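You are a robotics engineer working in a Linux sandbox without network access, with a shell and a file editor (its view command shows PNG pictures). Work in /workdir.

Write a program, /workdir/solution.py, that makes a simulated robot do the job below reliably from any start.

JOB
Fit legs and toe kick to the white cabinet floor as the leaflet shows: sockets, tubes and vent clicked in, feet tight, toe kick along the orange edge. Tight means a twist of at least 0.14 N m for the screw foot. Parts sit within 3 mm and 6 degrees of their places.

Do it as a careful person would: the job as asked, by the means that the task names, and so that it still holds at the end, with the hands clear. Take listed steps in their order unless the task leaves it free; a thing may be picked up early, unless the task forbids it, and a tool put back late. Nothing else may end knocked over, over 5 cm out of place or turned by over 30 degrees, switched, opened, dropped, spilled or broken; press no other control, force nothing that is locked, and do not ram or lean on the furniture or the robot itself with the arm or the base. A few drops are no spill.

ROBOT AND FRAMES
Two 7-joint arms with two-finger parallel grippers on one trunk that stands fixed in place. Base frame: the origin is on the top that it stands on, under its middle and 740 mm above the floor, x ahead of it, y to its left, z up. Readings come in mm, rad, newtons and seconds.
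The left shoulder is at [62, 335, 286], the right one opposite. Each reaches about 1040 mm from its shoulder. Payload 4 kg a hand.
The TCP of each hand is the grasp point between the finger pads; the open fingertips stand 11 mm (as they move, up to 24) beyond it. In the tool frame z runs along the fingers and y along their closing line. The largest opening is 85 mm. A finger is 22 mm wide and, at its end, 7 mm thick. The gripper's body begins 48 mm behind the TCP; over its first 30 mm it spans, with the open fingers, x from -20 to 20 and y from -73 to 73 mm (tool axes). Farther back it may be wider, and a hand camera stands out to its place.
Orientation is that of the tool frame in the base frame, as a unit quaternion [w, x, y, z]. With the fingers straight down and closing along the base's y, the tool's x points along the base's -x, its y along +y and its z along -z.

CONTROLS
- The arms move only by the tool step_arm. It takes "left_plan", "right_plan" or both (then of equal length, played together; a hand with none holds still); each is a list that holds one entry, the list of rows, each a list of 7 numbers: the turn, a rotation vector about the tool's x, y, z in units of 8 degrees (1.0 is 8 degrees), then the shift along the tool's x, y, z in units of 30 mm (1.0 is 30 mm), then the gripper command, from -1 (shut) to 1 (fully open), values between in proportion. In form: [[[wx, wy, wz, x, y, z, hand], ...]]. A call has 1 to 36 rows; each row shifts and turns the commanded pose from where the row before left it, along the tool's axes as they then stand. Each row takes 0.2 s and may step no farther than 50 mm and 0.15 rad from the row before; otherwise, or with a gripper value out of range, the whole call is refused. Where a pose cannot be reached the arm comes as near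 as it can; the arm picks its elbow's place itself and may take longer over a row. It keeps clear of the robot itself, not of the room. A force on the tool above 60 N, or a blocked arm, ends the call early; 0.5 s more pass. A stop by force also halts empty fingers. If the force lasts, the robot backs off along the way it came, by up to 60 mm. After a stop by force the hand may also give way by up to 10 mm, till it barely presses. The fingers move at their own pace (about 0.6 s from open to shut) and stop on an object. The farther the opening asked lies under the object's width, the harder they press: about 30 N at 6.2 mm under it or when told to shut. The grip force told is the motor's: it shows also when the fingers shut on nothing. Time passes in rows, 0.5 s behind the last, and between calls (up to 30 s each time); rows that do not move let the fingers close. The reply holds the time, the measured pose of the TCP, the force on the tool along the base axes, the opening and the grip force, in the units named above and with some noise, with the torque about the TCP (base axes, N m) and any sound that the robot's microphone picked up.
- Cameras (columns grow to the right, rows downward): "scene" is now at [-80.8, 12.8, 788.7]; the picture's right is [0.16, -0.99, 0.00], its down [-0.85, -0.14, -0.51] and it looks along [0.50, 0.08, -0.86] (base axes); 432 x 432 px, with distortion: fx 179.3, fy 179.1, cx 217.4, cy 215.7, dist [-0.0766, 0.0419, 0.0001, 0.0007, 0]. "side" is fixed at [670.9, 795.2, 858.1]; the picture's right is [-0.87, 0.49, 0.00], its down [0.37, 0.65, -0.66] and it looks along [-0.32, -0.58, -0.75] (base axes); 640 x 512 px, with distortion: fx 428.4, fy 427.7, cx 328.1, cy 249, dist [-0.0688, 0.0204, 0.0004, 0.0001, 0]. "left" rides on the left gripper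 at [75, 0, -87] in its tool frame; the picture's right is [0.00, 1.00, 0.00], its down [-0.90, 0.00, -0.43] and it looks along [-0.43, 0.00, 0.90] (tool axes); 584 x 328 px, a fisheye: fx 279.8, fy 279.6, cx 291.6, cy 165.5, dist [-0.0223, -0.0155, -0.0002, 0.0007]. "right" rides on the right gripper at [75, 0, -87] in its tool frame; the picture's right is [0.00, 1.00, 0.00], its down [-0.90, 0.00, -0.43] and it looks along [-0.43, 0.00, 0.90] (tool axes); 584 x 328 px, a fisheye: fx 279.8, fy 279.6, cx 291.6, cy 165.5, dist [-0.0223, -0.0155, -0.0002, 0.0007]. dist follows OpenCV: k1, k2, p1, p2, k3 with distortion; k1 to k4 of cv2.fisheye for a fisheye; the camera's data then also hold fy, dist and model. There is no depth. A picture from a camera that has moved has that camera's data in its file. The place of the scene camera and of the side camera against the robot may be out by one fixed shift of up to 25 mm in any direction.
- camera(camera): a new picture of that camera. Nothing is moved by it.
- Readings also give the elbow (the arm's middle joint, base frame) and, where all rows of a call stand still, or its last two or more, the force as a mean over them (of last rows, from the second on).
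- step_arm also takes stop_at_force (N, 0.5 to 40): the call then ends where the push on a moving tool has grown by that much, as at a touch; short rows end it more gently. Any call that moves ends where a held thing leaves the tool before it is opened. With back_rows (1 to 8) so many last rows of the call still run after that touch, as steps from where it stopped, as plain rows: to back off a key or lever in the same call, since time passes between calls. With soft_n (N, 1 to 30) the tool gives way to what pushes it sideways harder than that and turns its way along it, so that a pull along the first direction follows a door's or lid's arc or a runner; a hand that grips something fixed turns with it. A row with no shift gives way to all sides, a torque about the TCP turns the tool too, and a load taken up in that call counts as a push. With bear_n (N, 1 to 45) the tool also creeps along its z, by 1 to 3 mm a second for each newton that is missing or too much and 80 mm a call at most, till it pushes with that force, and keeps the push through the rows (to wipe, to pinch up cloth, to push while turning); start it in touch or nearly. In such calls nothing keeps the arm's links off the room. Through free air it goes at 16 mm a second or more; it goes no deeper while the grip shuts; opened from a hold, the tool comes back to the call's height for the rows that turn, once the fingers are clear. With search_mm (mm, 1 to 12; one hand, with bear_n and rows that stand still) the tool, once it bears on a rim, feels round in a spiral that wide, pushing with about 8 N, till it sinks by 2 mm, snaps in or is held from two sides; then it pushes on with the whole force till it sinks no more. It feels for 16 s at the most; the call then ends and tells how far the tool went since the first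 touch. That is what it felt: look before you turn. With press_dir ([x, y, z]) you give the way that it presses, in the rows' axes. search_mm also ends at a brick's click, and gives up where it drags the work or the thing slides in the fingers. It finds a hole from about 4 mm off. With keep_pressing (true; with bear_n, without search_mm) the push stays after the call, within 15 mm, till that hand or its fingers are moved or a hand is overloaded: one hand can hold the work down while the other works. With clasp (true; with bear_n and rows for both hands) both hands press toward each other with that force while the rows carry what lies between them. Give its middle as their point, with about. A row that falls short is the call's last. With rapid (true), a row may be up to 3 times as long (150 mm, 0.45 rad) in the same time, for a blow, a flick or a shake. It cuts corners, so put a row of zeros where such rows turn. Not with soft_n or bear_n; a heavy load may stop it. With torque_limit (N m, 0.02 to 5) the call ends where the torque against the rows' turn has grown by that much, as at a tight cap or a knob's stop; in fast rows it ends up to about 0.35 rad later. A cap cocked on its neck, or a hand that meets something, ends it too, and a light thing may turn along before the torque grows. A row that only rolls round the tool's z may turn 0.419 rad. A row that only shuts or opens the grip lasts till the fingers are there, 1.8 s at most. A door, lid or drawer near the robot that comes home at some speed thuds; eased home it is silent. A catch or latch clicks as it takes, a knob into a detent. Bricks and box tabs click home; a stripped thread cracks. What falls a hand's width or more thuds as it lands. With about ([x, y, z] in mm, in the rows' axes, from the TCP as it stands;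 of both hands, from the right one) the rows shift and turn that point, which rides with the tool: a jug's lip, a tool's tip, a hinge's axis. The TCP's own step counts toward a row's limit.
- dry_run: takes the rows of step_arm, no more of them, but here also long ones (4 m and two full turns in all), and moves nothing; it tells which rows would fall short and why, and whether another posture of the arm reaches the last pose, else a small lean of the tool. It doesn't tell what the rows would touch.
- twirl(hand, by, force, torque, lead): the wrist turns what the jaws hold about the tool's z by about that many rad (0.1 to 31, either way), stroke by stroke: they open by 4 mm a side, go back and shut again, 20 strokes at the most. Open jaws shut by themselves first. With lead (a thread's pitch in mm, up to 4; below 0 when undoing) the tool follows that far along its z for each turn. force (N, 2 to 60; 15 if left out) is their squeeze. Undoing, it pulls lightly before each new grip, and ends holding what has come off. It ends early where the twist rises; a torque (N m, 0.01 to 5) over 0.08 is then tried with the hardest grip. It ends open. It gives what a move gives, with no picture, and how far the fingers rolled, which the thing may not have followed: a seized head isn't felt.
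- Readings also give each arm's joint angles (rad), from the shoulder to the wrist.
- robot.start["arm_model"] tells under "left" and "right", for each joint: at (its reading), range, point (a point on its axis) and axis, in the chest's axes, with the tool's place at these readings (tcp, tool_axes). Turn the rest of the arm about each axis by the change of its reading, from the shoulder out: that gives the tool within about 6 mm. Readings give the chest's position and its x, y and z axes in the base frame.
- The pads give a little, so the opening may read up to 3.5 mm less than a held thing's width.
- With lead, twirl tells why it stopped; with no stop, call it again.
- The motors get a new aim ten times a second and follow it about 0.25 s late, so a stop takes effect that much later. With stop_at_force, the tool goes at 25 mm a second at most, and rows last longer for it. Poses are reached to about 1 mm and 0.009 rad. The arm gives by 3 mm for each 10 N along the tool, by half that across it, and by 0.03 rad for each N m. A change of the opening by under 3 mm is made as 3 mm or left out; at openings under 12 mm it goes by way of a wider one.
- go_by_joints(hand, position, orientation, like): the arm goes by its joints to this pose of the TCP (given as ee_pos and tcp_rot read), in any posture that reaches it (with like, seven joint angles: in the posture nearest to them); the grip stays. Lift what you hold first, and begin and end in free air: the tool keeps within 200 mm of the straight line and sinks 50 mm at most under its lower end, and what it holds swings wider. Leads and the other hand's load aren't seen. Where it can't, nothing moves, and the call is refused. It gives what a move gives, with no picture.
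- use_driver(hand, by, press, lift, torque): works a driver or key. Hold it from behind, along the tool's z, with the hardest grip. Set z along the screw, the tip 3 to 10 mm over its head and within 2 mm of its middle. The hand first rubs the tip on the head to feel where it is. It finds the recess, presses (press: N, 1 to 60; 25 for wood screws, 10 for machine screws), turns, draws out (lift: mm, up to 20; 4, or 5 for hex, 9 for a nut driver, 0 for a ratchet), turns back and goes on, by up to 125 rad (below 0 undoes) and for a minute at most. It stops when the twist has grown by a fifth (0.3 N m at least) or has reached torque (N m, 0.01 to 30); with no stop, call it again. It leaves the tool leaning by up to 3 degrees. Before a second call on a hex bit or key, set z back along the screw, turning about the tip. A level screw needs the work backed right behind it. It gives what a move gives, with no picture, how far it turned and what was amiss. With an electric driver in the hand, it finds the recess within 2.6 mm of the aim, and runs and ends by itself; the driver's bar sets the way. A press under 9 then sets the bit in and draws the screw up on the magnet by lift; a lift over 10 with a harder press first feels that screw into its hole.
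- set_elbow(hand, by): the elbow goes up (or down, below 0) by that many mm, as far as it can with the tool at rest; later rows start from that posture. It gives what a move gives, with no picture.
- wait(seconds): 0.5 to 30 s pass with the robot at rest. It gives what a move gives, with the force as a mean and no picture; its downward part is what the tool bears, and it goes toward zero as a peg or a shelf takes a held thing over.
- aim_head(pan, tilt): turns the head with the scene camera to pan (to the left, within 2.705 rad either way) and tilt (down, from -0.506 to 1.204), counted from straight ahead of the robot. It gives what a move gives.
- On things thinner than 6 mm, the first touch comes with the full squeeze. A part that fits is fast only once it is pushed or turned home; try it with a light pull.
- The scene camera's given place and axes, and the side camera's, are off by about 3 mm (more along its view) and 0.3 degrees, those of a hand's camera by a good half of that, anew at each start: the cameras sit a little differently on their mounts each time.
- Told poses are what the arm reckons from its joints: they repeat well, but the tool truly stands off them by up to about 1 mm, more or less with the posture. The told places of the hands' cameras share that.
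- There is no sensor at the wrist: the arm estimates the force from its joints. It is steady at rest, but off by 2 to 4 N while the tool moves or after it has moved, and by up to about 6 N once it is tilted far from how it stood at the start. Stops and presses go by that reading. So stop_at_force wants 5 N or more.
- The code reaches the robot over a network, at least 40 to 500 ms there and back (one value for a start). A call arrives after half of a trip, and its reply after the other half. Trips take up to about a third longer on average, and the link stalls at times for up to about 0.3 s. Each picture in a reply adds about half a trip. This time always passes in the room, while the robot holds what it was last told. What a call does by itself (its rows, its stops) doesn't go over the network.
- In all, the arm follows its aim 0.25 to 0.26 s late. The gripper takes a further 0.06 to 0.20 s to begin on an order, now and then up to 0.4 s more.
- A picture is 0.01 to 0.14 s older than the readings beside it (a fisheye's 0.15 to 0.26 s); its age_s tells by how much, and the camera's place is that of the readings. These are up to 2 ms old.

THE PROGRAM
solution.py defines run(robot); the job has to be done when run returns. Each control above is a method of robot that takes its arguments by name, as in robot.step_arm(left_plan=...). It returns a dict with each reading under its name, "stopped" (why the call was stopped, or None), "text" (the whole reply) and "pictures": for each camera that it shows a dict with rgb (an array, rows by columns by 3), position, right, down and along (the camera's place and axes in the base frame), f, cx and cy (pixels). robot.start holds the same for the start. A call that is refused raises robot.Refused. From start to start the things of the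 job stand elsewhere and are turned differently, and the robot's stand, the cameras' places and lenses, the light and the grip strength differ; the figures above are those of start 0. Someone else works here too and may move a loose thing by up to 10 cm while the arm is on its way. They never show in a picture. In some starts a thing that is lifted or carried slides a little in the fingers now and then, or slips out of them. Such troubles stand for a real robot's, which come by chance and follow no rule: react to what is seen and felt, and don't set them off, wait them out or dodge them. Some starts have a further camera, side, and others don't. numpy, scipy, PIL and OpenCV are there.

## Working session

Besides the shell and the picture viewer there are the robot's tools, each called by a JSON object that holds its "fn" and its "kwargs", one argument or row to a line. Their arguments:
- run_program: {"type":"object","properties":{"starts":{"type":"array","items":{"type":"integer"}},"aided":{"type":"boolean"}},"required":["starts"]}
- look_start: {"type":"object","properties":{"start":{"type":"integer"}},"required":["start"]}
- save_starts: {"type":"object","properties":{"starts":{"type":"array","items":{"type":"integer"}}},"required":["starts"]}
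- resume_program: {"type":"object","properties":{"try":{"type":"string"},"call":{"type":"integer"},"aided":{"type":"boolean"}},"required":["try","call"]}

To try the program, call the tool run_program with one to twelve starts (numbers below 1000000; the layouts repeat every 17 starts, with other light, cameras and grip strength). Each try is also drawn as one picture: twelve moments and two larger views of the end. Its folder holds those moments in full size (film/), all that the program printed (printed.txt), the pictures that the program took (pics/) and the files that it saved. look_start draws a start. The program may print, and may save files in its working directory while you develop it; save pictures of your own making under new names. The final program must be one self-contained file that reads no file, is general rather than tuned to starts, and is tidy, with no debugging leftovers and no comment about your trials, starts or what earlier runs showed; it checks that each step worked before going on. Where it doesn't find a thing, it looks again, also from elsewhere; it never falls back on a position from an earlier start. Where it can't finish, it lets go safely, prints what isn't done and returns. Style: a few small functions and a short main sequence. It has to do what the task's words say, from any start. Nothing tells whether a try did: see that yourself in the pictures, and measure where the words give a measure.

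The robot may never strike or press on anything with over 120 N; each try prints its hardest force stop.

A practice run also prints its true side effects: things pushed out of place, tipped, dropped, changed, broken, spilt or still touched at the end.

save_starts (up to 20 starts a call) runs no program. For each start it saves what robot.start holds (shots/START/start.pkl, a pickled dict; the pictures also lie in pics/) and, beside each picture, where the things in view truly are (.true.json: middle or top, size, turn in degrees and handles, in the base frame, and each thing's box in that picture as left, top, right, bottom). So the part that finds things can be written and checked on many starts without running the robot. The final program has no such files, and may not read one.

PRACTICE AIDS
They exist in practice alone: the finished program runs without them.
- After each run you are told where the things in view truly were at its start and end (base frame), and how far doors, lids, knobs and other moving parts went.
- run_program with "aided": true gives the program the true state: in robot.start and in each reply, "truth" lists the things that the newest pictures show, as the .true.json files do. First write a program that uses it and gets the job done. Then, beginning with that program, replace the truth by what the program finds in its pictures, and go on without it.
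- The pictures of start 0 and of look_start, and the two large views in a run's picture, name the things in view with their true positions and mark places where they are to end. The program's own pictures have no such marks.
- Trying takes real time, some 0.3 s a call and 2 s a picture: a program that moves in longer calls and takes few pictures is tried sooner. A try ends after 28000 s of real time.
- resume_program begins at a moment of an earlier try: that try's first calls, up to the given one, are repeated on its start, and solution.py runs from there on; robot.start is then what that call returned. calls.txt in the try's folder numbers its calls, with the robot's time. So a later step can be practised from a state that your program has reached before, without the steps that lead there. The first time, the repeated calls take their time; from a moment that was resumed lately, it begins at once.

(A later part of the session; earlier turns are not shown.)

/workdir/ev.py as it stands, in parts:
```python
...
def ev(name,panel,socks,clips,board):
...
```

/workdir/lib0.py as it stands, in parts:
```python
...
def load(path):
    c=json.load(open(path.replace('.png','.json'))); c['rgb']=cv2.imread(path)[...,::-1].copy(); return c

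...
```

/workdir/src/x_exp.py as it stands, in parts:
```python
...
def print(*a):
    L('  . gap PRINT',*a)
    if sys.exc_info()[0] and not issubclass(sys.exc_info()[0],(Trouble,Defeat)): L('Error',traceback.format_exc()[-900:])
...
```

```bash
cd /workdir && cat > ev2.py <<'E'
import pickle,sys,glob,numpy as np
import ev
for d in sorted(glob.glob('runs/%s*'%sys.argv[1])):
    c=pickle.load(open(d+'/cams.pk','rb')); n=max(c); T=c[n]['truth']
    g=lambda s:[t for t in T if t['name']==s]
    P=g('cabinet floor')[0]
    pts=[t['centre'][:2] for t in g('leg socket')+g('leg tube')+g('screw foot')]
    ev.ev(d[-8:],(*P['centre'][:2],P['yaw']),pts,[t['centre'][:2] for t in g('toe kick clip')],g('toe kick board')[0]['centre'][:2])
    print('    ',[ (t['name'][-4:],t['centre'][2]) for t in T])
E
sed -i 's/b\[0\]+98/b[0]+97.6/' ev.py; python3 ev2.py 034; python3 -c "
import pickle
c=pickle.load(open('runs/034_start125/cams.pk','rb')); n=max(c)
for t in c[n]['truth']: print(t)"
```

```text
start114 yaw -6.3 sock err 0.7 clips [[-67.8, -125.8], [-69.3, 124.5]] board [-97.8  -0.4] off 0.4
     [('loor', 9.0), ('clip', 32.0), ('clip', 32.0), ('oard', 66.0), ('cket', 26.0), ('tube', 62.0), ('foot', 93.0), ('cket', 26.0), ('tube', 62.0), ('foot', 93.0), ('cket', 26.0), ('tube', 62.0), ('foot', 93.0), ('cket', 26.0), ('tube', 62.0), ('foot', 93.0)]
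start115 yaw -2.5 sock err 0.6 clips [[-69.0, -124.3], [-69.1, 125.9]] board [-98.6   0.5] off 1.1
     [('loor', 9.0), ('clip', 32.0), ('clip', 32.0), ('oard', 66.0), ('cket', 26.0), ('tube', 62.0), ('foot', 93.0), ('cket', 26.0), ('tube', 62.0), ('foot', 93.0), ('cket', 26.0), ('tube', 62.0), ('foot', 93.0), ('cket', 26.0), ('tube', 62.0), ('foot', 93.0)]
start116 yaw -6.1 sock err 1.6 clips [[-69.2, -125.5], [-69.7, 125.9]] board [-97.6   0.2] off 0.2
     [('loor', 9.0), ('clip', 32.0), ('clip', 32.0), ('oard', 66.0), ('cket', 26.0), ('tube', 62.0), ('foot', 93.0), ('cket', 26.0), ('tube', 62.0), ('foot', 93.0), ('cket', 26.0), ('tube', 62.0), ('foot', 93.0), ('cket', 26.0), ('tube', 62.0), ('foot', 93.0)]
start117 yaw -3.0 sock err 1.1 clips [[-71.1, 124.6], [-69.0, -124.6]] board [-98.5  -1. ] off 1.3
     [('loor', 9.0), ('clip', 32.0), ('clip', 32.0), ('oard', 66.0), ('cket', 26.0), ('tube', 62.0), ('foot', 93.0), ('cket', 26.0), ('tube', 62.0), ('foot', 93.0), ('cket', 26.0), ('tube', 62.0), ('foot', 93.0), ('cket', 26.0), ('tube', 62.0), ('foot', 93.0)]
start118 yaw -7.8 sock err 0.8 clips [[-68.4, -125.6], [-69.6, 125.6]] board [-97.6  -1.4] off 1.4
     [('loor', 9.0), ('clip', 32.0), ('clip', 32.0), ('oard', 66.0), ('cket', 26.0), ('tube', 62.0), ('foot', 93.0), ('cket', 26.0), ('tube', 62.0), ('foot', 93.0), ('cket', 26.0), ('tube', 62.0), ('foot', 93.0), ('cket', 26.0), ('tube', 62.0), ('foot', 93.0)]
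start119 yaw 6.5 sock err 0.8 clips [[-67.7, 125.4], [-69.2, -125.0]] board [-97.2  -0. ] off 0.4
     [('loor', 9.0), ('clip', 32.0), ('clip', 32.0), ('oard', 66.0), ('cket', 26.0), ('tube', 62.0), ('foot', 93.0), ('cket', 26.0), ('tube', 62.0), ('foot', 93.0), ('cket', 26.0), ('tube', 62.0), ('foot', 93.0), ('cket', 26.0), ('tube', 62.0), ('foot', 93.0)]
start125 yaw -3.4 sock err 1.6 clips [[-68.3, 125.5], [-68.4, -125.0]] board [-96.8  -1.4] off 1.6
     [('loor', 9.0), ('clip', 32.0), ('clip', 32.0), ('oard', 66.0), ('cket', 26.0), ('tube', 62.0), ('foot', 93.0), ('cket', 26.0), ('tube', 62.0), ('foot', 93.0), ('cket', 26.0), ('tube', 62.0), ('foot', 93.0), ('cket', 26.0), ('tube', 62.0), ('foot', 93.0)]
start129 yaw -0.4 sock err 1.4 clips [[-69.0, -126.5], [-68.7, 123.5]] board [-97.9   0.3] off 0.4
     [('loor', 9.0), ('clip', 32.0), ('clip', 32.0), ('oard', 66.0), ('cket', 26.0), ('tube', 62.0), ('foot', 93.0), ('cket', 26.0), ('tube', 62.0), ('foot', 93.0), ('cket', 26.0), ('tube', 62.0), ('foot', 93.0), ('cket', 26.0), ('tube', 62.0), ('foot', 93.0)]
start142 yaw -1.7 sock err 1.0 clips [[-69.1, 123.8], [-69.8, -126.3]] board [-98.5   0.9] off 1.3
     [('loor', 9.0), ('clip', 32.0), ('clip', 32.0), ('oard', 66.0), ('cket', 26.0), ('tube', 62.0), ('foot', 94.0), ('cket', 26.0), ('tube', 63.0), ('foot', 93.0), ('cket', 26.0), ('tube', 62.0), ('foot', 93.0), ('cket', 26.0), ('tube', 62.0), ('foot', 93.0)]
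start146 yaw 1.8 sock err 1.0 clips [[-69.0, -125.4], [-69.1, 124.7]] board [-97.1  -0.5] off 0.7
     [('loor', 9.0), ('clip', 32.0), ('clip', 32.0), ('oard', 66.0), ('cket', 26.0), ('tube', 62.0), ('foot', 93.0), ('cket', 26.0), ('tube', 62.0), ('foot', 93.0), ('cket', 26.0), ('tube', 62.0), ('foot', 93.0), ('cket', 26.0), ('tube', 62.0), ('foot', 93.0)]
{'name': 'cabinet floor', 'centre': [324.0, 21.0, 9.0], 'size': [360.0, 226.0, 18.0], 'yaw': -94.0, 'tilt': 0, 'foot_top_z': [0.0, 18.0]}
{'name': 'toe kick clip', 'centre': [264.0, 150.0, 32.0], 'size': [57.0, 78.0, 28.0], 'yaw': -94.0, 'tilt': 0, 'foot_top_z': [18.0, 46.0]}
{'name': 'toe kick clip', 'centre': [249.0, -100.0, 32.0], 'size': [57.0, 78.0, 28.0], 'yaw': -94.0, 'tilt': 0, 'foot_top_z': [18.0, 46.0]}
{'name': 'toe kick board', 'centre': [228.0, 25.0, 66.0], 'size': [350.0, 12.0, 88.0], 'yaw': -93.0, 'tilt': 0, 'foot_top_z': [22.0, 110.0]}
{'name': 'leg socket', 'centre': [376.0, -108.0, 26.0], 'size': [48.0, 48.0, 37.0], 'yaw': 176.0, 'tilt': 0, 'foot_top_z': [7.0, 44.0]}
{'name': 'leg tube', 'centre': [376.0, -108.0, 62.0], 'size': [31.0, 31.0, 75.0], 'yaw': 86.0, 'tilt': 0, 'foot_top_z': [24.0, 99.0]}
{'name': 'screw foot', 'centre': [273.0, 149.0, 93.0], 'size': [49.0, 49.0, 43.0], 'yaw': 45.0, 'tilt': 1, 'foot_top_z': [71.0, 115.0]}
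{'name': 'leg socket', 'centre': [258.0, -100.0, 26.0], 'size': [48.0, 48.0, 37.0], 'yaw': -94.0, 'tilt': 1, 'foot_top_z': [7.0, 45.0]}
{'name': 'leg tube', 'centre': [391.0, 142.0, 62.0], 'size': [31.0, 31.0, 75.0], 'yaw': -124.0, 'tilt': 0, 'foot_top_z': [24.0, 99.0]}
{'name': 'screw foot', 'centre': [375.0, -107.0, 93.0], 'size': [49.0, 49.0, 43.0], 'yaw': -20.0, 'tilt': 0, 'foot_top_z': [71.0, 115.0]}
{'name': 'leg socket', 'centre': [274.0, 149.0, 26.0], 'size': [48.0, 48.0, 37.0], 'yaw': 86.0, 'tilt': 1, 'foot_top_z': [7.0, 45.0]}
{'name': 'leg tube', 'centre': [259.0, -101.0, 62.0], 'size': [31.0, 31.0, 75.0], 'yaw': 12.0, 'tilt': 1, 'foot_top_z': [24.0, 100.0]}
{'name': 'screw foot', 'centre': [391.0, 142.0, 93.0], 'size': [49.0, 49.0, 43.0], 'yaw': -66.0, 'tilt': 0, 'foot_top_z': [71.0, 115.0]}
{'name': 'leg socket', 'centre': [391.0, 142.0, 26.0], 'size': [48.0, 48.0, 37.0], 'yaw': -94.0, 'tilt': 0, 'foot_top_z': [7.0, 44.0]}
{'name': 'leg tube', 'centre': [273.0, 149.0, 62.0], 'size': [31.0, 31.0, 75.0], 'yaw': -123.0, 'tilt': 1, 'foot_top_z': [24.0, 100.0]}
{'name': 'screw foot', 'centre': [260.0, -101.0, 93.0], 'size': [49.0, 49.0, 43.0], 'yaw': 72.0, 'tilt': 1, 'foot_top_z': [71.0, 115.0]}
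```

```bash
cd /workdir && cat src/c_arm.py src/f_plan.py
```

```text
# ---------------------------------------------------------------- the arms

class Arm:
    """Kinematics of one arm. Its joints turn about z, y, z, y, z, y, z when it stands straight up."""

    def __init__(self, start, hand):
        model = start["arm_model"][hand]
        chest, tool = frame(*start["chest position"]), frame(*model["tcp"])
        chest[:3, :3] = np.transpose(start["chest axes"])
        tool[:3, :3] = Rotation.from_matrix(np.transpose(model["tool_axes"])).as_matrix()
        self.hand, self.limits, self.at = hand, np.array(model["range"]), np.array(model["at"])
        self.tool, self.points = chest @ tool, apply(chest, np.array(model["point"]))
        self.axes = unit(np.array(model["axis"]) @ chest[:3, :3].T)
        self.tool, self.points, self.axes = self.forward(np.zeros(7))
        self.at = np.zeros(7)
        self.shoulder = self.points[1]

    def forward(self, angles):
        """Tool pose, joint places and joint axes for one posture or a stack of them."""
        vectors = (angles - self.at)[..., None] * self.axes
        turns = Rotation.from_rotvec(vectors.reshape(-1, 3)).as_matrix().reshape(*angles.shape, 3, 3)
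        pose = np.zeros(angles.shape[:-1] + (4, 4)) + np.eye(4)
        points, axes = [], []
        for i in range(7):
            points.append(pose[..., :3, :3] @ self.points[i] + pose[..., :3, 3])
            axes.append(pose[..., :3, :3] @ self.axes[i])
            pose[..., :3, :3] = pose[..., :3, :3] @ turns[..., i, :, :]
            pose[..., :3, 3] = points[-1] - pose[..., :3, :3] @ self.points[i]
        return pose @ self.tool, np.stack(points, -2), np.stack(axes, -2)

    def follow(self, goals, angles, rounds=6):
        """Postures near the given ones that reach the goals, and which of them are good."""
        for _ in range(rounds):
            poses, points, axes = self.forward(angles)
            error = np.c_[(goals - poses)[:, :3, 3] / 300, turn_of(goals @ inv(poses))]
            jacobian = np.concatenate([np.cross(axes, poses[:, None, :3, 3] - points) / 300, axes], -1)
            square = jacobian.swapaxes(1, 2) @ jacobian + 2e-4 * np.eye(6)
            angles = angles + np.clip(jacobian @ np.linalg.solve(square, error[..., None]), -0.4, 0.4)[..., 0]
        within = (angles > self.limits[:, 0] + 0.06) & (angles < self.limits[:, 1] - 0.06)
        return angles, within.all(1) & (abs(error).max(1) < 0.004) & (angles[:, 3] > 0.3)

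    def reach(self, goals, swivel=0.0):
        """Elbow-up postures for the goals with the third joint at about swivel, and which are good."""
        upper, fore = norm(self.points[3] - self.shoulder), norm(self.points[5] - self.points[3])
        wrist = goals[:, :3, 3] - norm(self.tool[:3, 3] - self.points[5]) * goals[:, :3, 2] - self.shoulder
        bend = np.arccos(np.clip(((wrist ** 2).sum(1) - upper ** 2 - fore ** 2) / (2 * upper * fore), -1, 1))
        ahead, aside = fore * np.sin(bend) * np.cos(swivel), fore * np.sin(bend) * np.sin(swivel)
        out = np.sqrt(np.maximum(wrist[:, 0] ** 2 + wrist[:, 1] ** 2 - aside ** 2, 1))
        pan = np.arctan2(wrist[:, 1], wrist[:, 0]) - np.arctan2(aside, out)
        lean = np.arctan2(out, wrist[:, 2]) - np.arctan2(ahead, upper + fore * np.cos(bend))
        signs = np.sign(self.axes[:, 1:].sum(1))
        angles = np.c_[pan, lean, swivel + 0 * pan, bend, np.zeros((len(goals), 3))]
        straight = self.forward(angles * signs)[0][:, :3, :3] @ self.tool[:3, :3].T
        rest = straight.swapaxes(1, 2) @ goals[:, :3, :3] @ self.tool[:3, :3].T
        flip = np.where(rest[:, 0, 2] < -0.3 * abs(rest[:, 1, 2]), -1, 1)
        angles[:, 4] = np.arctan2(flip * rest[:, 1, 2], flip * rest[:, 0, 2])
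        angles[:, 5] = flip * np.arccos(np.clip(rest[:, 2, 2], -1, 1))
        angles[:, 6] = np.arctan2(flip * rest[:, 2, 1], -flip * rest[:, 2, 0])
        return self.follow(goals, (angles * signs + np.pi) % (2 * np.pi) - np.pi, 4)

    def spine(self, angles):
        """Points along the middle of the links, from above the shoulder to the gripper's body."""
        poses, joints, _ = self.forward(angles)
        knots = [joints[..., 1, :], joints[..., 3, :], joints[..., 5, :], poses[..., :3, 3]]
        shares = ((0.45, 0.6, 0.8, 1.0), (0.2, 0.4, 0.6, 0.8, 1.0), (0.2, 0.4, 0.6, 0.8))
        return np.stack([a + share * (b - a) for a, b, some in zip(knots, knots[1:], shares) for share in some], -2)

    def skeleton(self, angles):
        """The spine of one posture, from the shoulder on."""
        spine = self.spine(angles)
        return np.vstack([self.shoulder, (self.shoulder + spine[0]) / 2, spine])


class Relief:
    """Heights of everything on the table, on a grid."""

    CELL, CORNER, SHAPE = 2.0, np.array([-240.0, -900.0]), (560, 900)

    def __init__(self, heights, things):
        self.heights = heights.copy()
        for thing in things:
            for solid in thing.kind.solids:
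                points = apply(thing.pose, solid.skin(8))
                cells = np.round((points[:, :2] - self.CORNER) / self.CELL).astype(np.int32)[:, ::-1]
                layer = cv2.fillConvexPoly(np.zeros_like(heights), cv2.convexHull(cells), points[:, 2].max())
                self.heights = np.maximum(self.heights, layer)
        self.heights = cv2.dilate(self.heights, np.ones((3, 3)))

    @classmethod
    def cells(cls):
        return cls.CORNER + cls.CELL * lattice(*map(np.arange, cls.SHAPE))

    def height(self, points):
        cells = np.clip(np.round((points[..., :2] - self.CORNER) / self.CELL), 0, np.array(self.SHAPE) - 1).astype(int)
        return self.heights[cells[..., 0], cells[..., 1]]

    def room_under(self, points):
        return points[..., 2] - self.height(points)

    def clearance(self, poses, points):
        """For each pose, the least height of the points above what lies under them."""
        chunks = (apply(poses[i:i + 100], points) for i in range(0, len(poses), 100))
        return np.concatenate([np.zeros(0)] + [self.room_under(chunk).min(-1) for chunk in chunks])


class Robot:
    """The robot's controls, with the newest readings kept at hand."""

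    def __init__(self, controls):
        self.controls, self.reading = controls, controls.start
        self.arms = {hand: Arm(controls.start, hand) for hand in HANDS}
        self.opening = {hand: 85.0 for hand in HANDS}
        self.clicks = 0

    def call(self, control, **arguments):
        """Run a control and return why it was stopped, or None."""
        try:
            reply = getattr(self.controls, control)(**arguments)
        except self.controls.Refused as refusal:
            raise Refusal(f"{control} was refused: {refusal}") from refusal
        self.reading = {**self.reading, **reply}
        self.clicks += any(word in str(reply.get("heard")) for word in ("snap", "click"))
        return reply["stopped"]

    def pose(self, hand):
        pose = frame(*self.reading[hand + "_ee_pos"])
        pose[:3, :3] = Rotation.from_quat(np.roll(self.reading[hand + "_tcp_rot"], -1)).as_matrix()
        return pose

    def angles(self, hand):
        return np.array(self.reading[hand + "_joint angles"])

    def skeleton(self, hand):
        return self.arms[hand].skeleton(self.angles(hand))

    def width(self, hand):
        return self.reading[hand + "_width"]

    def force(self, hand):
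        return np.array(self.reading[hand + "_ft_force"])

    def rows(self, hand, steps, **options):
        plan = [[*map(float, step), self.opening[hand] / 42.5 - 1] for step in steps]
        return self.call("step_arm", **{hand + "_plan": [plan]}, **options)

    def move(self, hand, goal, stride=25.0, **options):
        """Take the tool straight to the goal, by at most stride a row."""
        change = inv(self.pose(hand)) @ goal
        turn, shift = turn_of(change), change[:3, 3]
        count = int(np.clip(np.ceil(max(norm(shift) / stride, norm(turn) / 0.12)), 1, 36))
        shifts = Rotation.from_rotvec(np.outer(np.arange(count) / count, -turn)).apply(shift / count)
        return self.rows(hand, [(*np.degrees(turn / count) / 8, *step / 30) for step in shifts], **options)

    def reach(self, hand, goal, stride, force):
        """Move to the goal unless the tool touches something with this force on the way; returns whether it has."""
        before = self.force(hand)
        if self.move(hand, goal, stride, stop_at_force=force):
            return True
        short = norm((self.pose(hand) - goal)[:3, 3]) > 6
        if short and norm(self.force(hand) - before) < 0.6 * force:
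            raise Trouble("the arm fell short")
        return short

    def nudge(self, hand, x=0.0, y=0.0, z=0.0, stride=25.0, **options):
        return self.move(hand, shifted(self.pose(hand), x, y, z), stride, **options)

    def press(self, hand, force, slide=(0, 0), **options):
        """Bear straight down with this force for a while, sliding sideways by so much."""
        axes, count = self.pose(hand)[:3, :3], min(8 + int(norm(slide) / 3), 36)
        step = np.r_[0, 0, 0, slide @ axes[:2] / count / 30]
        return self.rows(hand, [step] * count, bear_n=force, press_dir=(-axes[2]).tolist(), **options)

    def grip(self, hand, opening):
        self.opening[hand] = float(np.clip(opening, 0, 85))
        self.rows(hand, np.zeros((2, 6)))

    def swing(self, hand, angles):
        """Go to a posture by the joints, in pieces that keep the tool near a straight line."""
        postures = np.linspace(self.angles(hand), angles, 21)
        poses = self.arms[hand].forward(postures)[0]
        places = poses[:, :3, 3]
        bow = norm(places - np.linspace(places[0], places[-1], 21), axis=1).max()
        if bow < 150 and places[:, 2].min() > min(places[0, 2], places[-1, 2]) - 30:
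            quaternion = np.roll(Rotation.from_matrix(poses[-1, :3, :3]).as_quat(), 1)
            try:
                return self.call("go_by_joints", hand=hand, position=places[-1].tolist(),
                                 orientation=quaternion.tolist(), like=angles.tolist())
            except Refusal:
                if abs(postures[-1] - postures[0]).max() < 0.5:
                    return self.move(hand, poses[-1])
        return self.swing(hand, postures[10]) or self.swing(hand, angles)


def other(hand):
    return HANDS[hand == "left"]


def link_rooms(arm, postures, relief, neighbour):
    """For each posture, the room that each bit of the links has to spare from the relief and from both arms."""
    spine = arm.spine(postures)
    hull = spine[:, :-2, None] + 56 * np.array([[1, 0, 0], [-1, 0, 0], [0, 1, 0], [0, -1, 0], [0, 0, -1]])
    apart = cdist(spine.reshape(-1, 3), neighbour).min(1).reshape(spine.shape[:2])
    folded = norm(spine[:, -5:] - arm.shoulder, axis=-1)
    return np.hstack([relief.room_under(hull).reshape(len(postures), -1), apart - 150, folded - 148])


def link_room(arm, postures, relief, neighbour):
    return link_rooms(arm, postures, relief, neighbour).min(1)


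class Paths:
    """Ways for an arm between two postures on which the gripper and its load, the cloud, pass freely."""

    def __init__(self, arm, start, goal, relief, cloud, neighbour):
        self.arm, self.relief, self.cloud, self.neighbour = arm, relief, cloud, neighbour
        self.ends = np.array([start, goal])
        self.least = [np.minimum(room, room.min(1, keepdims=True).clip(-20)) - 1 for room in self.rooms(self.ends)]

    def rooms(self, postures):
        """The room to spare at each point of the cloud, and at each bit of the links."""
        return (self.relief.room_under(apply(self.arm.forward(postures)[0], self.cloud)) - 20,
                link_rooms(self.arm, postures, self.relief, self.neighbour))

    def free(self, a, b):
        """Whether the straight way is free; near an end that lacks room itself, as much may be lacking."""
        postures = np.linspace(a, b, int(abs(b - a).max() / 0.02) + 2)
        away = abs(postures[:, None] - self.ends).max(-1, keepdims=True)
        return all((room >= (least + away * np.maximum(gain, -1.5 * least)).min(1).clip(None, 0)).all()
                   for room, least, gain in zip(self.rooms(postures), self.least, (100, 40)))

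    def exits(self, end):
        """Routes that begin at this end: none at all, and straight up."""
        goals = np.array([shifted(self.arm.forward(end)[0], z=z) for z in (50, 110, 200, 320)])
        postures, good = self.arm.follow(goals, np.tile(end, (len(goals), 1)), 10)
        return [[end]] + [[end, posture] for posture in postures[good] if self.free(end, posture)]

    def shortened(self, route):
        last = next(i for i in range(len(route) - 1, 0, -1) if i == 1 or self.free(route[0], route[i]))
        return [route[last]] + (self.shortened(route[last:]) if last < len(route) - 1 else [])

    def shortest(self):
        """The postures to go through, or None. Routes are grown at random from both ends till some meet."""
        if self.free(*self.ends):
            return [self.ends[1]]
        trees, random = [self.exits(end) for end in self.ends], np.random.default_rng(0)
        pairs, low, high = list(product(*trees)), *(self.arm.limits + [0.1, -0.1]).T
        for spread in np.linspace(0.3, 1.2, 25):
            pairs.sort(key=lambda pair: (norm(np.diff(pair[0] + pair[1][::-1], axis=0), axis=1) + 0.4).sum())
            for ahead, behind in pairs:
                if self.free(ahead[-1], behind[-1]):
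                    return self.shortened(ahead + behind[::-1])
            pairs = []
            for side in 40 * [0, 1]:
                aim = self.ends[0] + random.uniform() * (self.ends[1] - self.ends[0])
                aim = np.clip(aim + spread * random.normal(size=7) * [0.6, 0.6, 0.5, 0.5, 0.5, 0.6, 1], low, high)
                route = min(trees[side], key=lambda near: norm(near[-1] - aim))
                via = route[-1] + (aim - route[-1]) * min(1, random.uniform(0.2, 1.2) / norm(aim - route[-1]))
                if self.free(route[-1], via):
                    trees[side].append(route + [via])
                    nearest = min(trees[1 - side], key=lambda far: norm(far[-1] - via))
                    pairs += [(route + [via], far)[::1 - 2 * side] for far in (nearest, *trees[1 - side][:3])]
        return None

# ---------------------------------------------------------------- choosing grasps

HOVER = 70.0


def opening_for(width):
    return min(85.0, width + 10)


def hover_over(tools, height=HOVER):
    """The poses from which the tool comes down, with the part staying between the pads."""
    across = tools[..., :3, 1]
    hovers = tools.copy()
    hovers[..., :3, 3] += height * unit(np.array([0, 0, 1]) - across * across[..., 2:])
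    return hovers


def postures_for(arm, tools, relief, neighbour):
    """For each tool pose, a posture at the hover from which the arm can come down, and its cost (inf if none)."""
    postures, costs = np.zeros((len(tools), 7)), np.full(len(tools), np.inf)
    wrist_in_reach = norm(tools[:, :3, 3] - 310 * tools[:, :3, 2] - arm.shoulder, axis=1) < 735
    for swivel in (0.0, 0.7, -0.7, 1.3, -1.3):
        todo = np.flatnonzero(np.isinf(costs) & wrist_in_reach)
        if not len(todo):
            break
        low, good = arm.reach(tools[todo], swivel)
        if not good.any():
            continue
        todo, low = todo[good], low[good]
        high, good = arm.follow(hover_over(tools[todo]), low, 4)
        good &= abs(high - low).max(1) < 0.9
        good &= np.minimum(link_room(arm, low, relief, neighbour), link_room(arm, high, relief, neighbour)) > 0
        room = np.minimum(*(np.minimum(q - arm.limits[:, 0], arm.limits[:, 1] - q).min(1) for q in (low, high)))
        strain = 0.3 * abs(swivel) + 3 * np.maximum(0.3 - room, 0) + 2 * np.maximum(0.6 - low[:, 3], 0)
        postures[todo[good]], costs[todo[good]] = high[good], strain[good]
    return postures, costs


def tool_costs(tools, widths, relief, least=0.8):
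    """What speaks against these tool poses round a resting part: leaning and tight room; inf if they don't fit."""
    costs = np.full(len(tools), np.inf)
    lean, roll = np.arccos(np.clip(-tools[:, 2, 2], -1, 1)), abs(tools[:, 2, 1])
    for width in np.unique(widths):
        todo = np.flatnonzero((widths == width) & (lean < 1.35) & (roll < 0.52))
        cloud = np.vstack([gripper_points(opening_for(width))] + [tip.skin(8) for tip in finger_solids(width + 4)[::3]])
        for points in (cloud[::9], cloud):
            todo = todo[relief.clearance(tools[todo], points) > least]
        todo = todo[relief.clearance(hover_over(tools[todo]), cloud[::3]) > 10]
        roomy = gripper_points(opening_for(width), 6.0)
        roomy = roomy[roomy[:, 2] < tip_reach(width) - 12]
        tight = relief.clearance(tools[todo], roomy) < 0
        costs[todo] = 0.8 * lean[todo] ** 2 + 2 * roll[todo] + 0.6 * tight
    return costs


Options = namedtuple("Options", "costs tools postures")     # each by pose, grasp and spin


def options(kind, poses, relief, arms, grasp=None):
    """For each hand: what it costs to hold the part at each pose by each grasp, at each spin about its axis.

    arms: for each hand, its arm and the skeleton of the other one. grasp: the only one to consider, with some leniency.
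    """
    holds, widths = kind.grasps[:2] if grasp is None else (grasp.hold[None], np.array([grasp.width]))
    spins = np.array([frame(yaw=yaw) for yaw in np.arange(0, 360, 360 / (kind.symmetry or 24))])
    tools = np.array(poses)[:, None, None] @ spins @ holds[:, None]
    flat = tools.reshape(-1, 4, 4)
    common = tool_costs(flat, np.broadcast_to(widths[:, None], tools.shape[:3]).ravel(), relief, -2 if grasp else 0.8)
    fitting, found = np.flatnonzero(np.isfinite(common)), {}
    for hand, (arm, neighbour) in arms.items():
        costs, postures = common.copy(), np.zeros((len(flat), 7))
        for some in np.array_split(fitting, 1 + len(fitting) // 3000):
            postures[some], strain = postures_for(arm, flat[some], relief, neighbour)
            costs[some] += strain
        found[hand] = Options(costs.reshape(tools.shape[:3]), tools, postures.reshape(*tools.shape[:3], 7))
    return found


def may_fit_with(kind, holds, widths):
    """Which grasps will do for fitting the part, not just for moving it."""
    upright = -holds[:, 2, 2]
    if kind is SOCKET:      # the camera has to see the pegs
        sight = unit(apply(holds, np.array([[75.0, 0, -87]]))[:, 0])
        return (widths < 45) & (upright > 0.6) & (sight[:, 2] < 0.8)
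    if kind is FOOT:        # the wrist has to turn it
        return (widths > 45) & (upright > 0.995)
    if kind is VENT:
        return (widths < 20) & (abs(holds[:, 1, 3]) < 12) & (upright > 0.85)
    return upright > {TUBE: 0.45, CLIP: 0.8, BOARD: 0.9}[kind]
```

```bash
cd /workdir && cat src/d_vision.py
```

```text
# ---------------------------------------------------------------- seeing

MAST = [box((-132, 66), (-34, 34), (70, 108), ROBOT), Round(46, 0, 0, 75, ROBOT)] + [
    box((-40 - 0.235 * z, 20 - 0.235 * z), (-28, 28), (108 + z, 148 + z), ROBOT) for z in range(0, 400, 40)]
# The brightness of a side and of a top in each shade, the table's being 1.
LEVELS = {0: (1, 1), HOLLOW: (0.15, 0.15), DARK: (0.15, 0.5), LIGHT: (0.7, 2.0), METAL: (0.25, 0.55), WHITE: (1.5, 2.4)}
# The usual step at edges that may go either way: the vent mirrors anything, and shadows are darker than the toe kick.
ANY_STEP = {VENT: 1.2, BOARD: 0.65}


def ramp(values, zero, one):
    return np.clip((values - zero) / (one - zero), 0, 1)


def robot_clouds(robot):
    """Clouds of points, each round a convex piece of the robot."""
    clouds = [solid.skin(20) for solid in MAST]
    ball = 56 * unit(box((-1, 1), (-1, 1), (-1, 1), ROBOT).skin(1))
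    for hand, arm in robot.arms.items():
        clouds += [apply(robot.pose(hand), cloud) for cloud in finger_clouds(robot.width(hand))]
        clouds.append(Round(50, 0, 0, arm.shoulder[2] + 55, ROBOT, *arm.points[0, :2]).skin(30))
        spine = robot.skeleton(hand)[:-3]
        clouds += [np.vstack([a + ball, b + ball]) for a, b in zip(spine, spine[1:])]
    return clouds


def finger_clouds(width):
    clouds = [solid.skin(8) for solid in finger_solids(width)]
    for i, side in ((2, -1), (5, 1)):
        link = box((-18, 18), (20 * side, 72 * side), (-90, -66), ROBOT)
        clouds[i] = np.vstack([clouds[i] - [0, 0, 7], link.skin(8)])
    return clouds + [box((-36, 36), (-40, 40), (-100, -82), ROBOT).skin(8)]


def told_pose(picture):
    pose = frame(*picture["position"])
    pose[:3, :3] = Rotation.from_matrix(np.transpose([picture["right"], picture["down"], picture["along"]])).as_matrix()
    return pose


class View:
    """A picture from a hand's fisheye camera."""

    def __init__(self, picture, hand, pose, hidden, panel):
        """hidden: clouds of points, each round a convex piece of the robot."""
        self.picture, self.hand, self.pose, self.hidden = picture, hand, pose, hidden
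        self.scene = []     # known things that may hide the one looked for, or stand behind it
        red, green, blue = cv2.split(picture["rgb"].astype(np.float32))
        tint = green - (red + blue) / 2
        table = (tint > 0.12 * green) & (green > np.maximum(blue, 40))
        level, cast = (np.median(green[table]), np.median(tint[table])) if table.sum() > 2000 else (100.0, 20.0)
        self.level, self.tint, self.warmth = green / level, tint / cast, (red - blue) / level
        self.lay_panel(panel)

    @property
    def eye(self):
        return self.pose[:3, 3]

    def project(self, points):
        x, y, z = np.moveaxis((points - self.eye) @ self.pose[:3, :3], -1, 0)
        radius = np.hypot(x, y) + 1e-9
        angle = np.minimum(np.arctan2(radius, z), 1.45)
        scale = angle * np.polyval([*self.picture["dist"][::-1], 1], angle ** 2) / radius
        lens = self.picture
        return np.stack([lens["f"] * x * scale + lens["cx"], lens["fy"] * y * scale + lens["cy"]], -1)

    def covered(self, clouds):
        mask = np.zeros(self.level.shape, np.uint8)
        for cloud in clouds:
            ahead = cloud[unit(cloud - self.eye) @ self.pose[:3, 2] > 0.15]
            if len(ahead) > 2:
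                cv2.fillConvexPoly(mask, cv2.convexHull(np.round(self.project(ahead)).astype(np.int32)), 1)
        return mask

    @cached_property
    def free(self):
        """1 where the picture shows the room, 0 at its rim and where the robot is in the way."""
        rows, columns = np.indices(self.level.shape)
        inside = np.hypot(columns - self.picture["cx"], rows - self.picture["cy"]) < 0.96 * self.picture["f"]
        return (inside & (cv2.dilate(self.covered(self.hidden), np.ones((5, 5))) == 0)).astype(np.float32)

    def hide(self, cloud):
        self.free *= cv2.dilate(self.covered([cloud]), np.ones((7, 7))) == 0

    def close_up(self):
        """The same view for what the hand holds, which only its own fingers can hide."""
        view = copy(self)
        view.hidden = [cloud for cloud in self.hidden if norm(cloud.mean(0) - self.eye) < 150]
        for name in ("free", "classes"):
            vars(view).pop(name, None)
        return view

    def lay_panel(self, panel):
        """Note where the cabinet floor's top lies in the picture."""
        self.on_panel = self.covered([] if panel is None else [apply(panel, PANEL_FACE)]).astype(np.float32)
        vars(self).pop("classes", None)

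    @cached_property
    def classes(self):
        """How far each pixel is ground (table or cabinet floor), dark or light, and whether it counts."""
        ground = ramp(self.tint / np.maximum(self.level, 0.05), 0.35, 0.65) * ramp(self.level, 0.28, 0.45)
        seen = self.on_panel * self.free > 0
        if seen.sum() > 500:
            ground = np.maximum(ground, seen * ramp(self.level / np.percentile(self.level[seen], 70), 0.8, 0.9))
        rest = (1 - ground) * ramp(abs(self.warmth) / np.maximum(self.level, 0.6), 0.3, 0.16)
        light = ramp(self.level, 0.65, 0.95)
        classes = np.dstack([ground, rest * (1 - light), rest * light, np.ones_like(light)])
        return (classes * self.free[..., None]).astype(np.float32)


def sample(image, pixels):
    return cv2.remap(image, pixels.astype(np.float32), None, cv2.INTER_LINEAR)


def cast(things, eye, rays):
    """The depth and shade that rays from the eye meet among these things."""
    depths, shades = np.full(rays.shape[:-1], np.inf), np.zeros(rays.shape[:-1], int)
    for thing in things:
        sight = thing.middle - eye
        near = sight @ sight - (rays @ sight) ** 2 < (thing.kind.radius + 1) ** 2
        if near.any():
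            depth, shade = thing.kind.cast(apply(inv(thing.pose), eye[None])[0], rays[near] @ thing.pose[:3, :3])
            shades[near] = np.where(depth < depths[near], shade, shades[near])
            depths[near] = np.minimum(depth, depths[near])
    return depths, shades


def expected_level(view, kind, pose, points):
    """How bright the view should be in line with these points of the part's frame; the table is 1."""
    probes = np.array([[0, 0, 0], [0.013, 0.007, 0], [0, 0.005, 0.011], [-0.004, 0.012, -0.006]])   # to tell a slope by
    spots = apply(pose, points + probes[:, None])
    rays = unit(spots - view.eye)
    depths, shades = cast([Thing(kind, pose), *view.scene], view.eye, rays)
    hits = rays * np.minimum(depths, 1e4)[..., None]
    normals = np.linalg.svd((hits - hits.mean(0)).swapaxes(0, 1))[2][:, 2]
    upward = ramp(-np.sign((normals * rays[0]).sum(1)) * normals[:, 2], 0.1, 0.9)
    side, top = np.transpose([LEVELS[shade] for shade in shades[0]])
    on_panel = (kind.name != PANEL.name) * sample(view.on_panel, view.project(spots[:1]))[0]
    top = np.minimum(top, 2.4 - 1.1 * on_panel)     # before the cabinet floor even a light part looks dim
    return np.where(shades[0], side + upward * (top - side), 1 + 1.3 * on_panel)


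def unseen(view, thing):
    """The share of the thing's dark faces in whose place the view shows bare ground, and the share others hide."""
    across = np.linalg.svd((thing.middle - view.eye)[None])[2][1:]
    points = thing.middle + thing.kind.radius * lattice(*2 * [np.linspace(-1.1, 1.1, 70)]) @ across
    rays = unit(points - view.eye)
    (depths, shades), (others, _) = cast([thing], view.eye, rays), cast(view.scene, view.eye, rays)
    ground, _, _, seen = sample(view.classes, view.project(points))[np.isin(shades, (HOLLOW, DARK))].sum(0)
    return ground / (seen + 20), (others < depths)[shades > 0].mean()


def outline(view, kind, pose):
    """Points of the part at which the view should show an edge, ways across it, and the step in brightness."""
    eye = apply(inv(pose), view.eye[None])[0]
    spacing = norm(eye - kind.middle) / 70
    points, ways = (np.vstack(some) for some in zip(*(solid.edges(spacing, eye) for solid in kind.solids)))
    across = unit(np.cross(ways, points - eye))
    before, after = (expected_level(view, kind, pose, points + 0.15 * side * across) for side in (-1, 1))
    shown = (abs(np.log(after / before)) > 0.5) & (sample(view.free, view.project(apply(pose, points))[None])[0] > 0.99)
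    return points[shown], across[shown], (after - before)[shown]


def edge_profiles(view, kind, place, values, offsets):
    """Edge strength across each point of the outline, and how each value moves those points, in pixels."""
    pose = place(view, values)
    points, across, steps = outline(view, kind, pose)
    if not len(points):
        return np.zeros((0, len(offsets))), np.zeros((0, len(values)))
    pixels = view.project(apply(pose, points))
    normals = unit(view.project(apply(pose, points + 0.1 * across)) - pixels)
    moves = [((view.project(apply(place(view, values + 0.01 * step), points)) - pixels) * normals).sum(1) / 0.01
             for step in np.eye(len(values))]
    normals = normals[:, None]
    line, sideways = pixels[:, None] + offsets[:, None] * normals, normals[..., ::-1] * [1, -1]
    rise = sum(way * sample(view.level, line + 0.7 * way * normals + side * sideways)
               for way, side in product((-1, 1), (-1, 0, 1))) / 3
    if kind in ANY_STEP:
        strength = abs(rise) / ANY_STEP[kind]
    else:
        strength = np.maximum(rise * np.sign(steps)[:, None], 0) / (abs(steps)[:, None] + 0.15)
    return strength * (sample(view.free, line) > 0.99), np.transpose(moves)


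def fit(views, kind, place, spread, start=None):
    """Lay the part's outline on the edges in the views.

    place(view, values) gives its pose; spread tells how far from zero each value may well be.
    Returns the values, the share of the outline that lies on edges, and the values' uncertainty.
    """
    spread = np.array(spread, float)
    values = np.zeros(len(spread)) if start is None else np.array(start, float)
    random = np.random.default_rng(0)
    for stage in range(4):
        span = 6 if stage or start is not None else 40
        offsets = np.arange(-span, span + 0.1, 0.5)
        strength, moves = map(np.vstack, zip(*(edge_profiles(view, kind, place, values, offsets) for view in views)))
        if len(moves) < 12:
            return values, 0.0, spread
        change = np.zeros(len(values))
        for scale in (1.0, 0.4, 0.15) if span > 6 else ():
            tries = change + scale * spread * random.normal(size=(1500, len(values))) * (np.arange(1500)[:, None] > 0)
            blurred = cv2.GaussianBlur(strength, (0, 1), 1 + 2 * scale)
            columns = np.clip(np.round(2 * (tries @ moves.T + span)).astype(int), 0, len(offsets) - 1)
            merit = (blurred / (blurred + 0.12))[np.arange(len(moves)), columns].mean(1)
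            change = tries[np.argmax(merit - 0.008 * ((tries / spread) ** 2).sum(1))]
        for window in (2.0, 1.5, 1.2, 1.0, 1.0, 1.0, 1.0, 1.0):
            nearby = np.exp(-0.5 * ((offsets - (moves @ change)[:, None]) / window) ** 2)
            energy = (nearby * strength ** 2).sum(1) + 1e-9
            found = (nearby * strength ** 2) @ offsets / energy
            trust = energy / (energy + 0.012 * nearby.sum(1)) / (1 + ((found - moves @ change) / (0.5 * window)) ** 2)
            stiffness = moves.T @ (trust[:, None] * moves) + np.diag(spread ** -2.0)
            change = np.linalg.solve(stiffness, moves.T @ (trust * found) - values / spread ** 2)
        values = values + change
    return values, float((trust > 0.3).mean()), np.sqrt(np.diag(inv(stiffness)))


def fit_resting(views, thing, spread=(3, 3, 5)):
    """The thing's pose slid and turned on its support to suit the views, and how well it then suits them."""
    middle, pose = thing.middle, thing.pose
    turns = len(thing.kind.yaws(pose, 30)) > 1

    def place(view, values):
        return frame(*middle + values[[0, 1, 3]], yaw=values[2] * turns) @ frame(*-middle) @ pose

    values, share, _ = fit(views, thing.kind, place, [*spread, 3 if thing.kind is BOARD and len(views) > 1 else 1e-3])
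    return place(None, values), share


def fit_leaning(views, thing):
    """The thing's pose shifted and tipped any way to suit the views, and how well it then suits them."""
    def place(view, values):
        return middle @ frame(*values) @ inv(middle) @ pose

    middle, pose = frame(*thing.middle), thing.pose
    for spread in ((5, 5, 6, 8, 12, 12), (2, 2, 2, 4, 4, 4)):
        values, share, _ = fit(views, thing.kind, place, spread)
        pose = place(None, values)
    return pose, share


def likely_poses(views, guesses):
    """How a part may lie, going by the guesses, as (merit, thing): resting at any heading, or leaning on something."""
    def judged(guess, pose, share):
        thing = Thing(guess.kind, pose, 2, guess.belief)
        bare, hidden = np.mean([unseen(view, thing) for view in views], axis=0)
        return share - bare - 0.4 * hidden, thing

    found = []
    for guess in guesses:
        for yaw in guess.kind.yaws(guess.pose, 30):
            turned = Thing(guess.kind, frame(*guess.middle, yaw) @ frame(*-guess.middle) @ guess.pose)
            found.append(judged(guess, *fit_resting(views, turned, (4, 4, 10))))
    for _, guess in sorted(found, key=lambda entry: -entry[0])[:5]:
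        for spin in (0, 30, 60) if guess.kind is SOCKET and guess.pose[2, 2] < 0.9 else (0,):
            spun = Thing(guess.kind, guess.pose @ frame(yaw=spin))
            pose, share = fit_leaning(views, spun)
            found += [judged(guess, *fit_resting(views, spun)), judged(guess, pose, share - 0.08)]
    return found


def fit_held(view, kind, tool, hold, spread):
    """The tool's pose in the held part's frame as the view shows it, and how well that suits the view.

    spread: for a level shift, a slide along the tool's x and its z, a turn between the pads and one about its own axis.
    """
    def place(view, values):
        x, y, along, deep, pitch, yaw = values
        return shifted(tool, x, y) @ frame(along, 0, 18 + deep, pitch=pitch) @ frame(z=-18) @ inv(hold) @ frame(yaw=yaw)

    values, share, _ = fit([view], kind, place, [spread[0], *spread])
    return inv(place(None, values)) @ tool, share


def peg_turn(view, tool, hold):
    """By how many degrees a held socket must be turned to have its pegs where the view shows them."""
    pose = tool @ inv(hold)
    eye = apply(inv(pose), view.eye[None])[0]
    points = lattice(np.arange(-40, 40, 0.5), np.arange(-40, 40, 0.5), [0.0])[:, :, 0]
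    pixels = view.project(apply(pose, points))
    shown = np.isinf(Round(25.6, 0, 10.7, 37, DARK).entry(eye, unit(points - eye))) & (sample(view.free, pixels) > 0.99)
    darkness = ramp(sample(view.level, pixels), 0.6, 0.35) * shown
    usual = cv2.blur(darkness, (41, 41)) / (cv2.blur(1.0 * shown, (41, 41)) + 1e-6)
    evidence = darkness * -np.log(np.clip(usual, 0.2, 1)) - (1 - darkness)      # a dark backdrop says nothing
    shown &= abs(norm(points, axis=-1) - 22) < 9

    def merit(turn):
        back = frame(yaw=-turn)
        spot = apply(back, eye[None])[0]
        return evidence[shown][SOCKET.cast(spot, unit(apply(back, points[shown]) - spot))[1] > 0].sum()

    rough = frame(yaw=-max(range(-44, 46, 2), key=merit)) @ hold
    return np.degrees(turn_of(hold @ inv(fit_held(view, SOCKET, tool, rough, (1, 0.2, 0.2, 0.01, 3))[0]))[2])


def chamfer_evidence(view, pose):
    """Above zero if the view shows the vent's chamfers at its foot, as the pose has them; below if at its top."""
    def place(view, values):
        return pose @ frame(z=19) @ frame(*values) @ frame(z=-19)

    pose = place(None, fit([view], VENT, place, (0.5, 4, 1, 0.7, 0.7, 0.7))[0])
    eye, evidence = apply(inv(pose), view.eye[None])[0], 0.0
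    for (a, b, sign), side, up in product(CHAMFER_LINES, (-1, 1), (-1, 1)):
        points = (np.linspace(a, b, 6) - VENT.middle) * [side, np.sign(eye[1]), up] + VENT.middle
        pixels = view.project(apply(pose, points))
        shown = VENT_CORE.cast(eye, unit(points - eye))[0] > norm(points - eye, axis=1) - 1
        if shown.all() and sample(view.free, pixels[None]).min() > 0.99:
            way = pixels[-1] - pixels[0]
            across = np.arange(-4, 4.1, 0.5)[:, None] * unit(way)[::-1] * [1, -1]
            profile = np.log(sample(view.level, pixels[:, None] + across).mean(0) + 0.15)
            slope = abs(profile[2:] - profile[:-2])
            peak = max((slope[5:-5] - (slope[2:-8] + slope[8:-2]) / 2).max(), 0)
            evidence += up * sign * (peak / (peak + 0.03) - 0.35) * min(norm(way) / 8, 1)
    return evidence


def calibrate(views, panel):
    """The cabinet floor's pose, and for each hand the shift and turn that its camera's pose needs."""
    def correction(hand, values):
        x, y, z, *angles = values[3:].reshape(2, 6)[HANDS.index(hand)]
        return frame(x, y, z, *angles)

    def place(view, values):
        pose = panel @ frame(values[0], values[1], 0, values[2])
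        return pose if view is None else view.pose @ inv(correction(view.hand, values)) @ inv(view.pose) @ pose

    values, _, _ = fit(views, PANEL, place, [3, 3, 1] + 2 * [2, 2, 2, 0.25, 0.25, 0.25], np.zeros(15))
    return place(None, values), {hand: correction(hand, values) for hand in HANDS}
```

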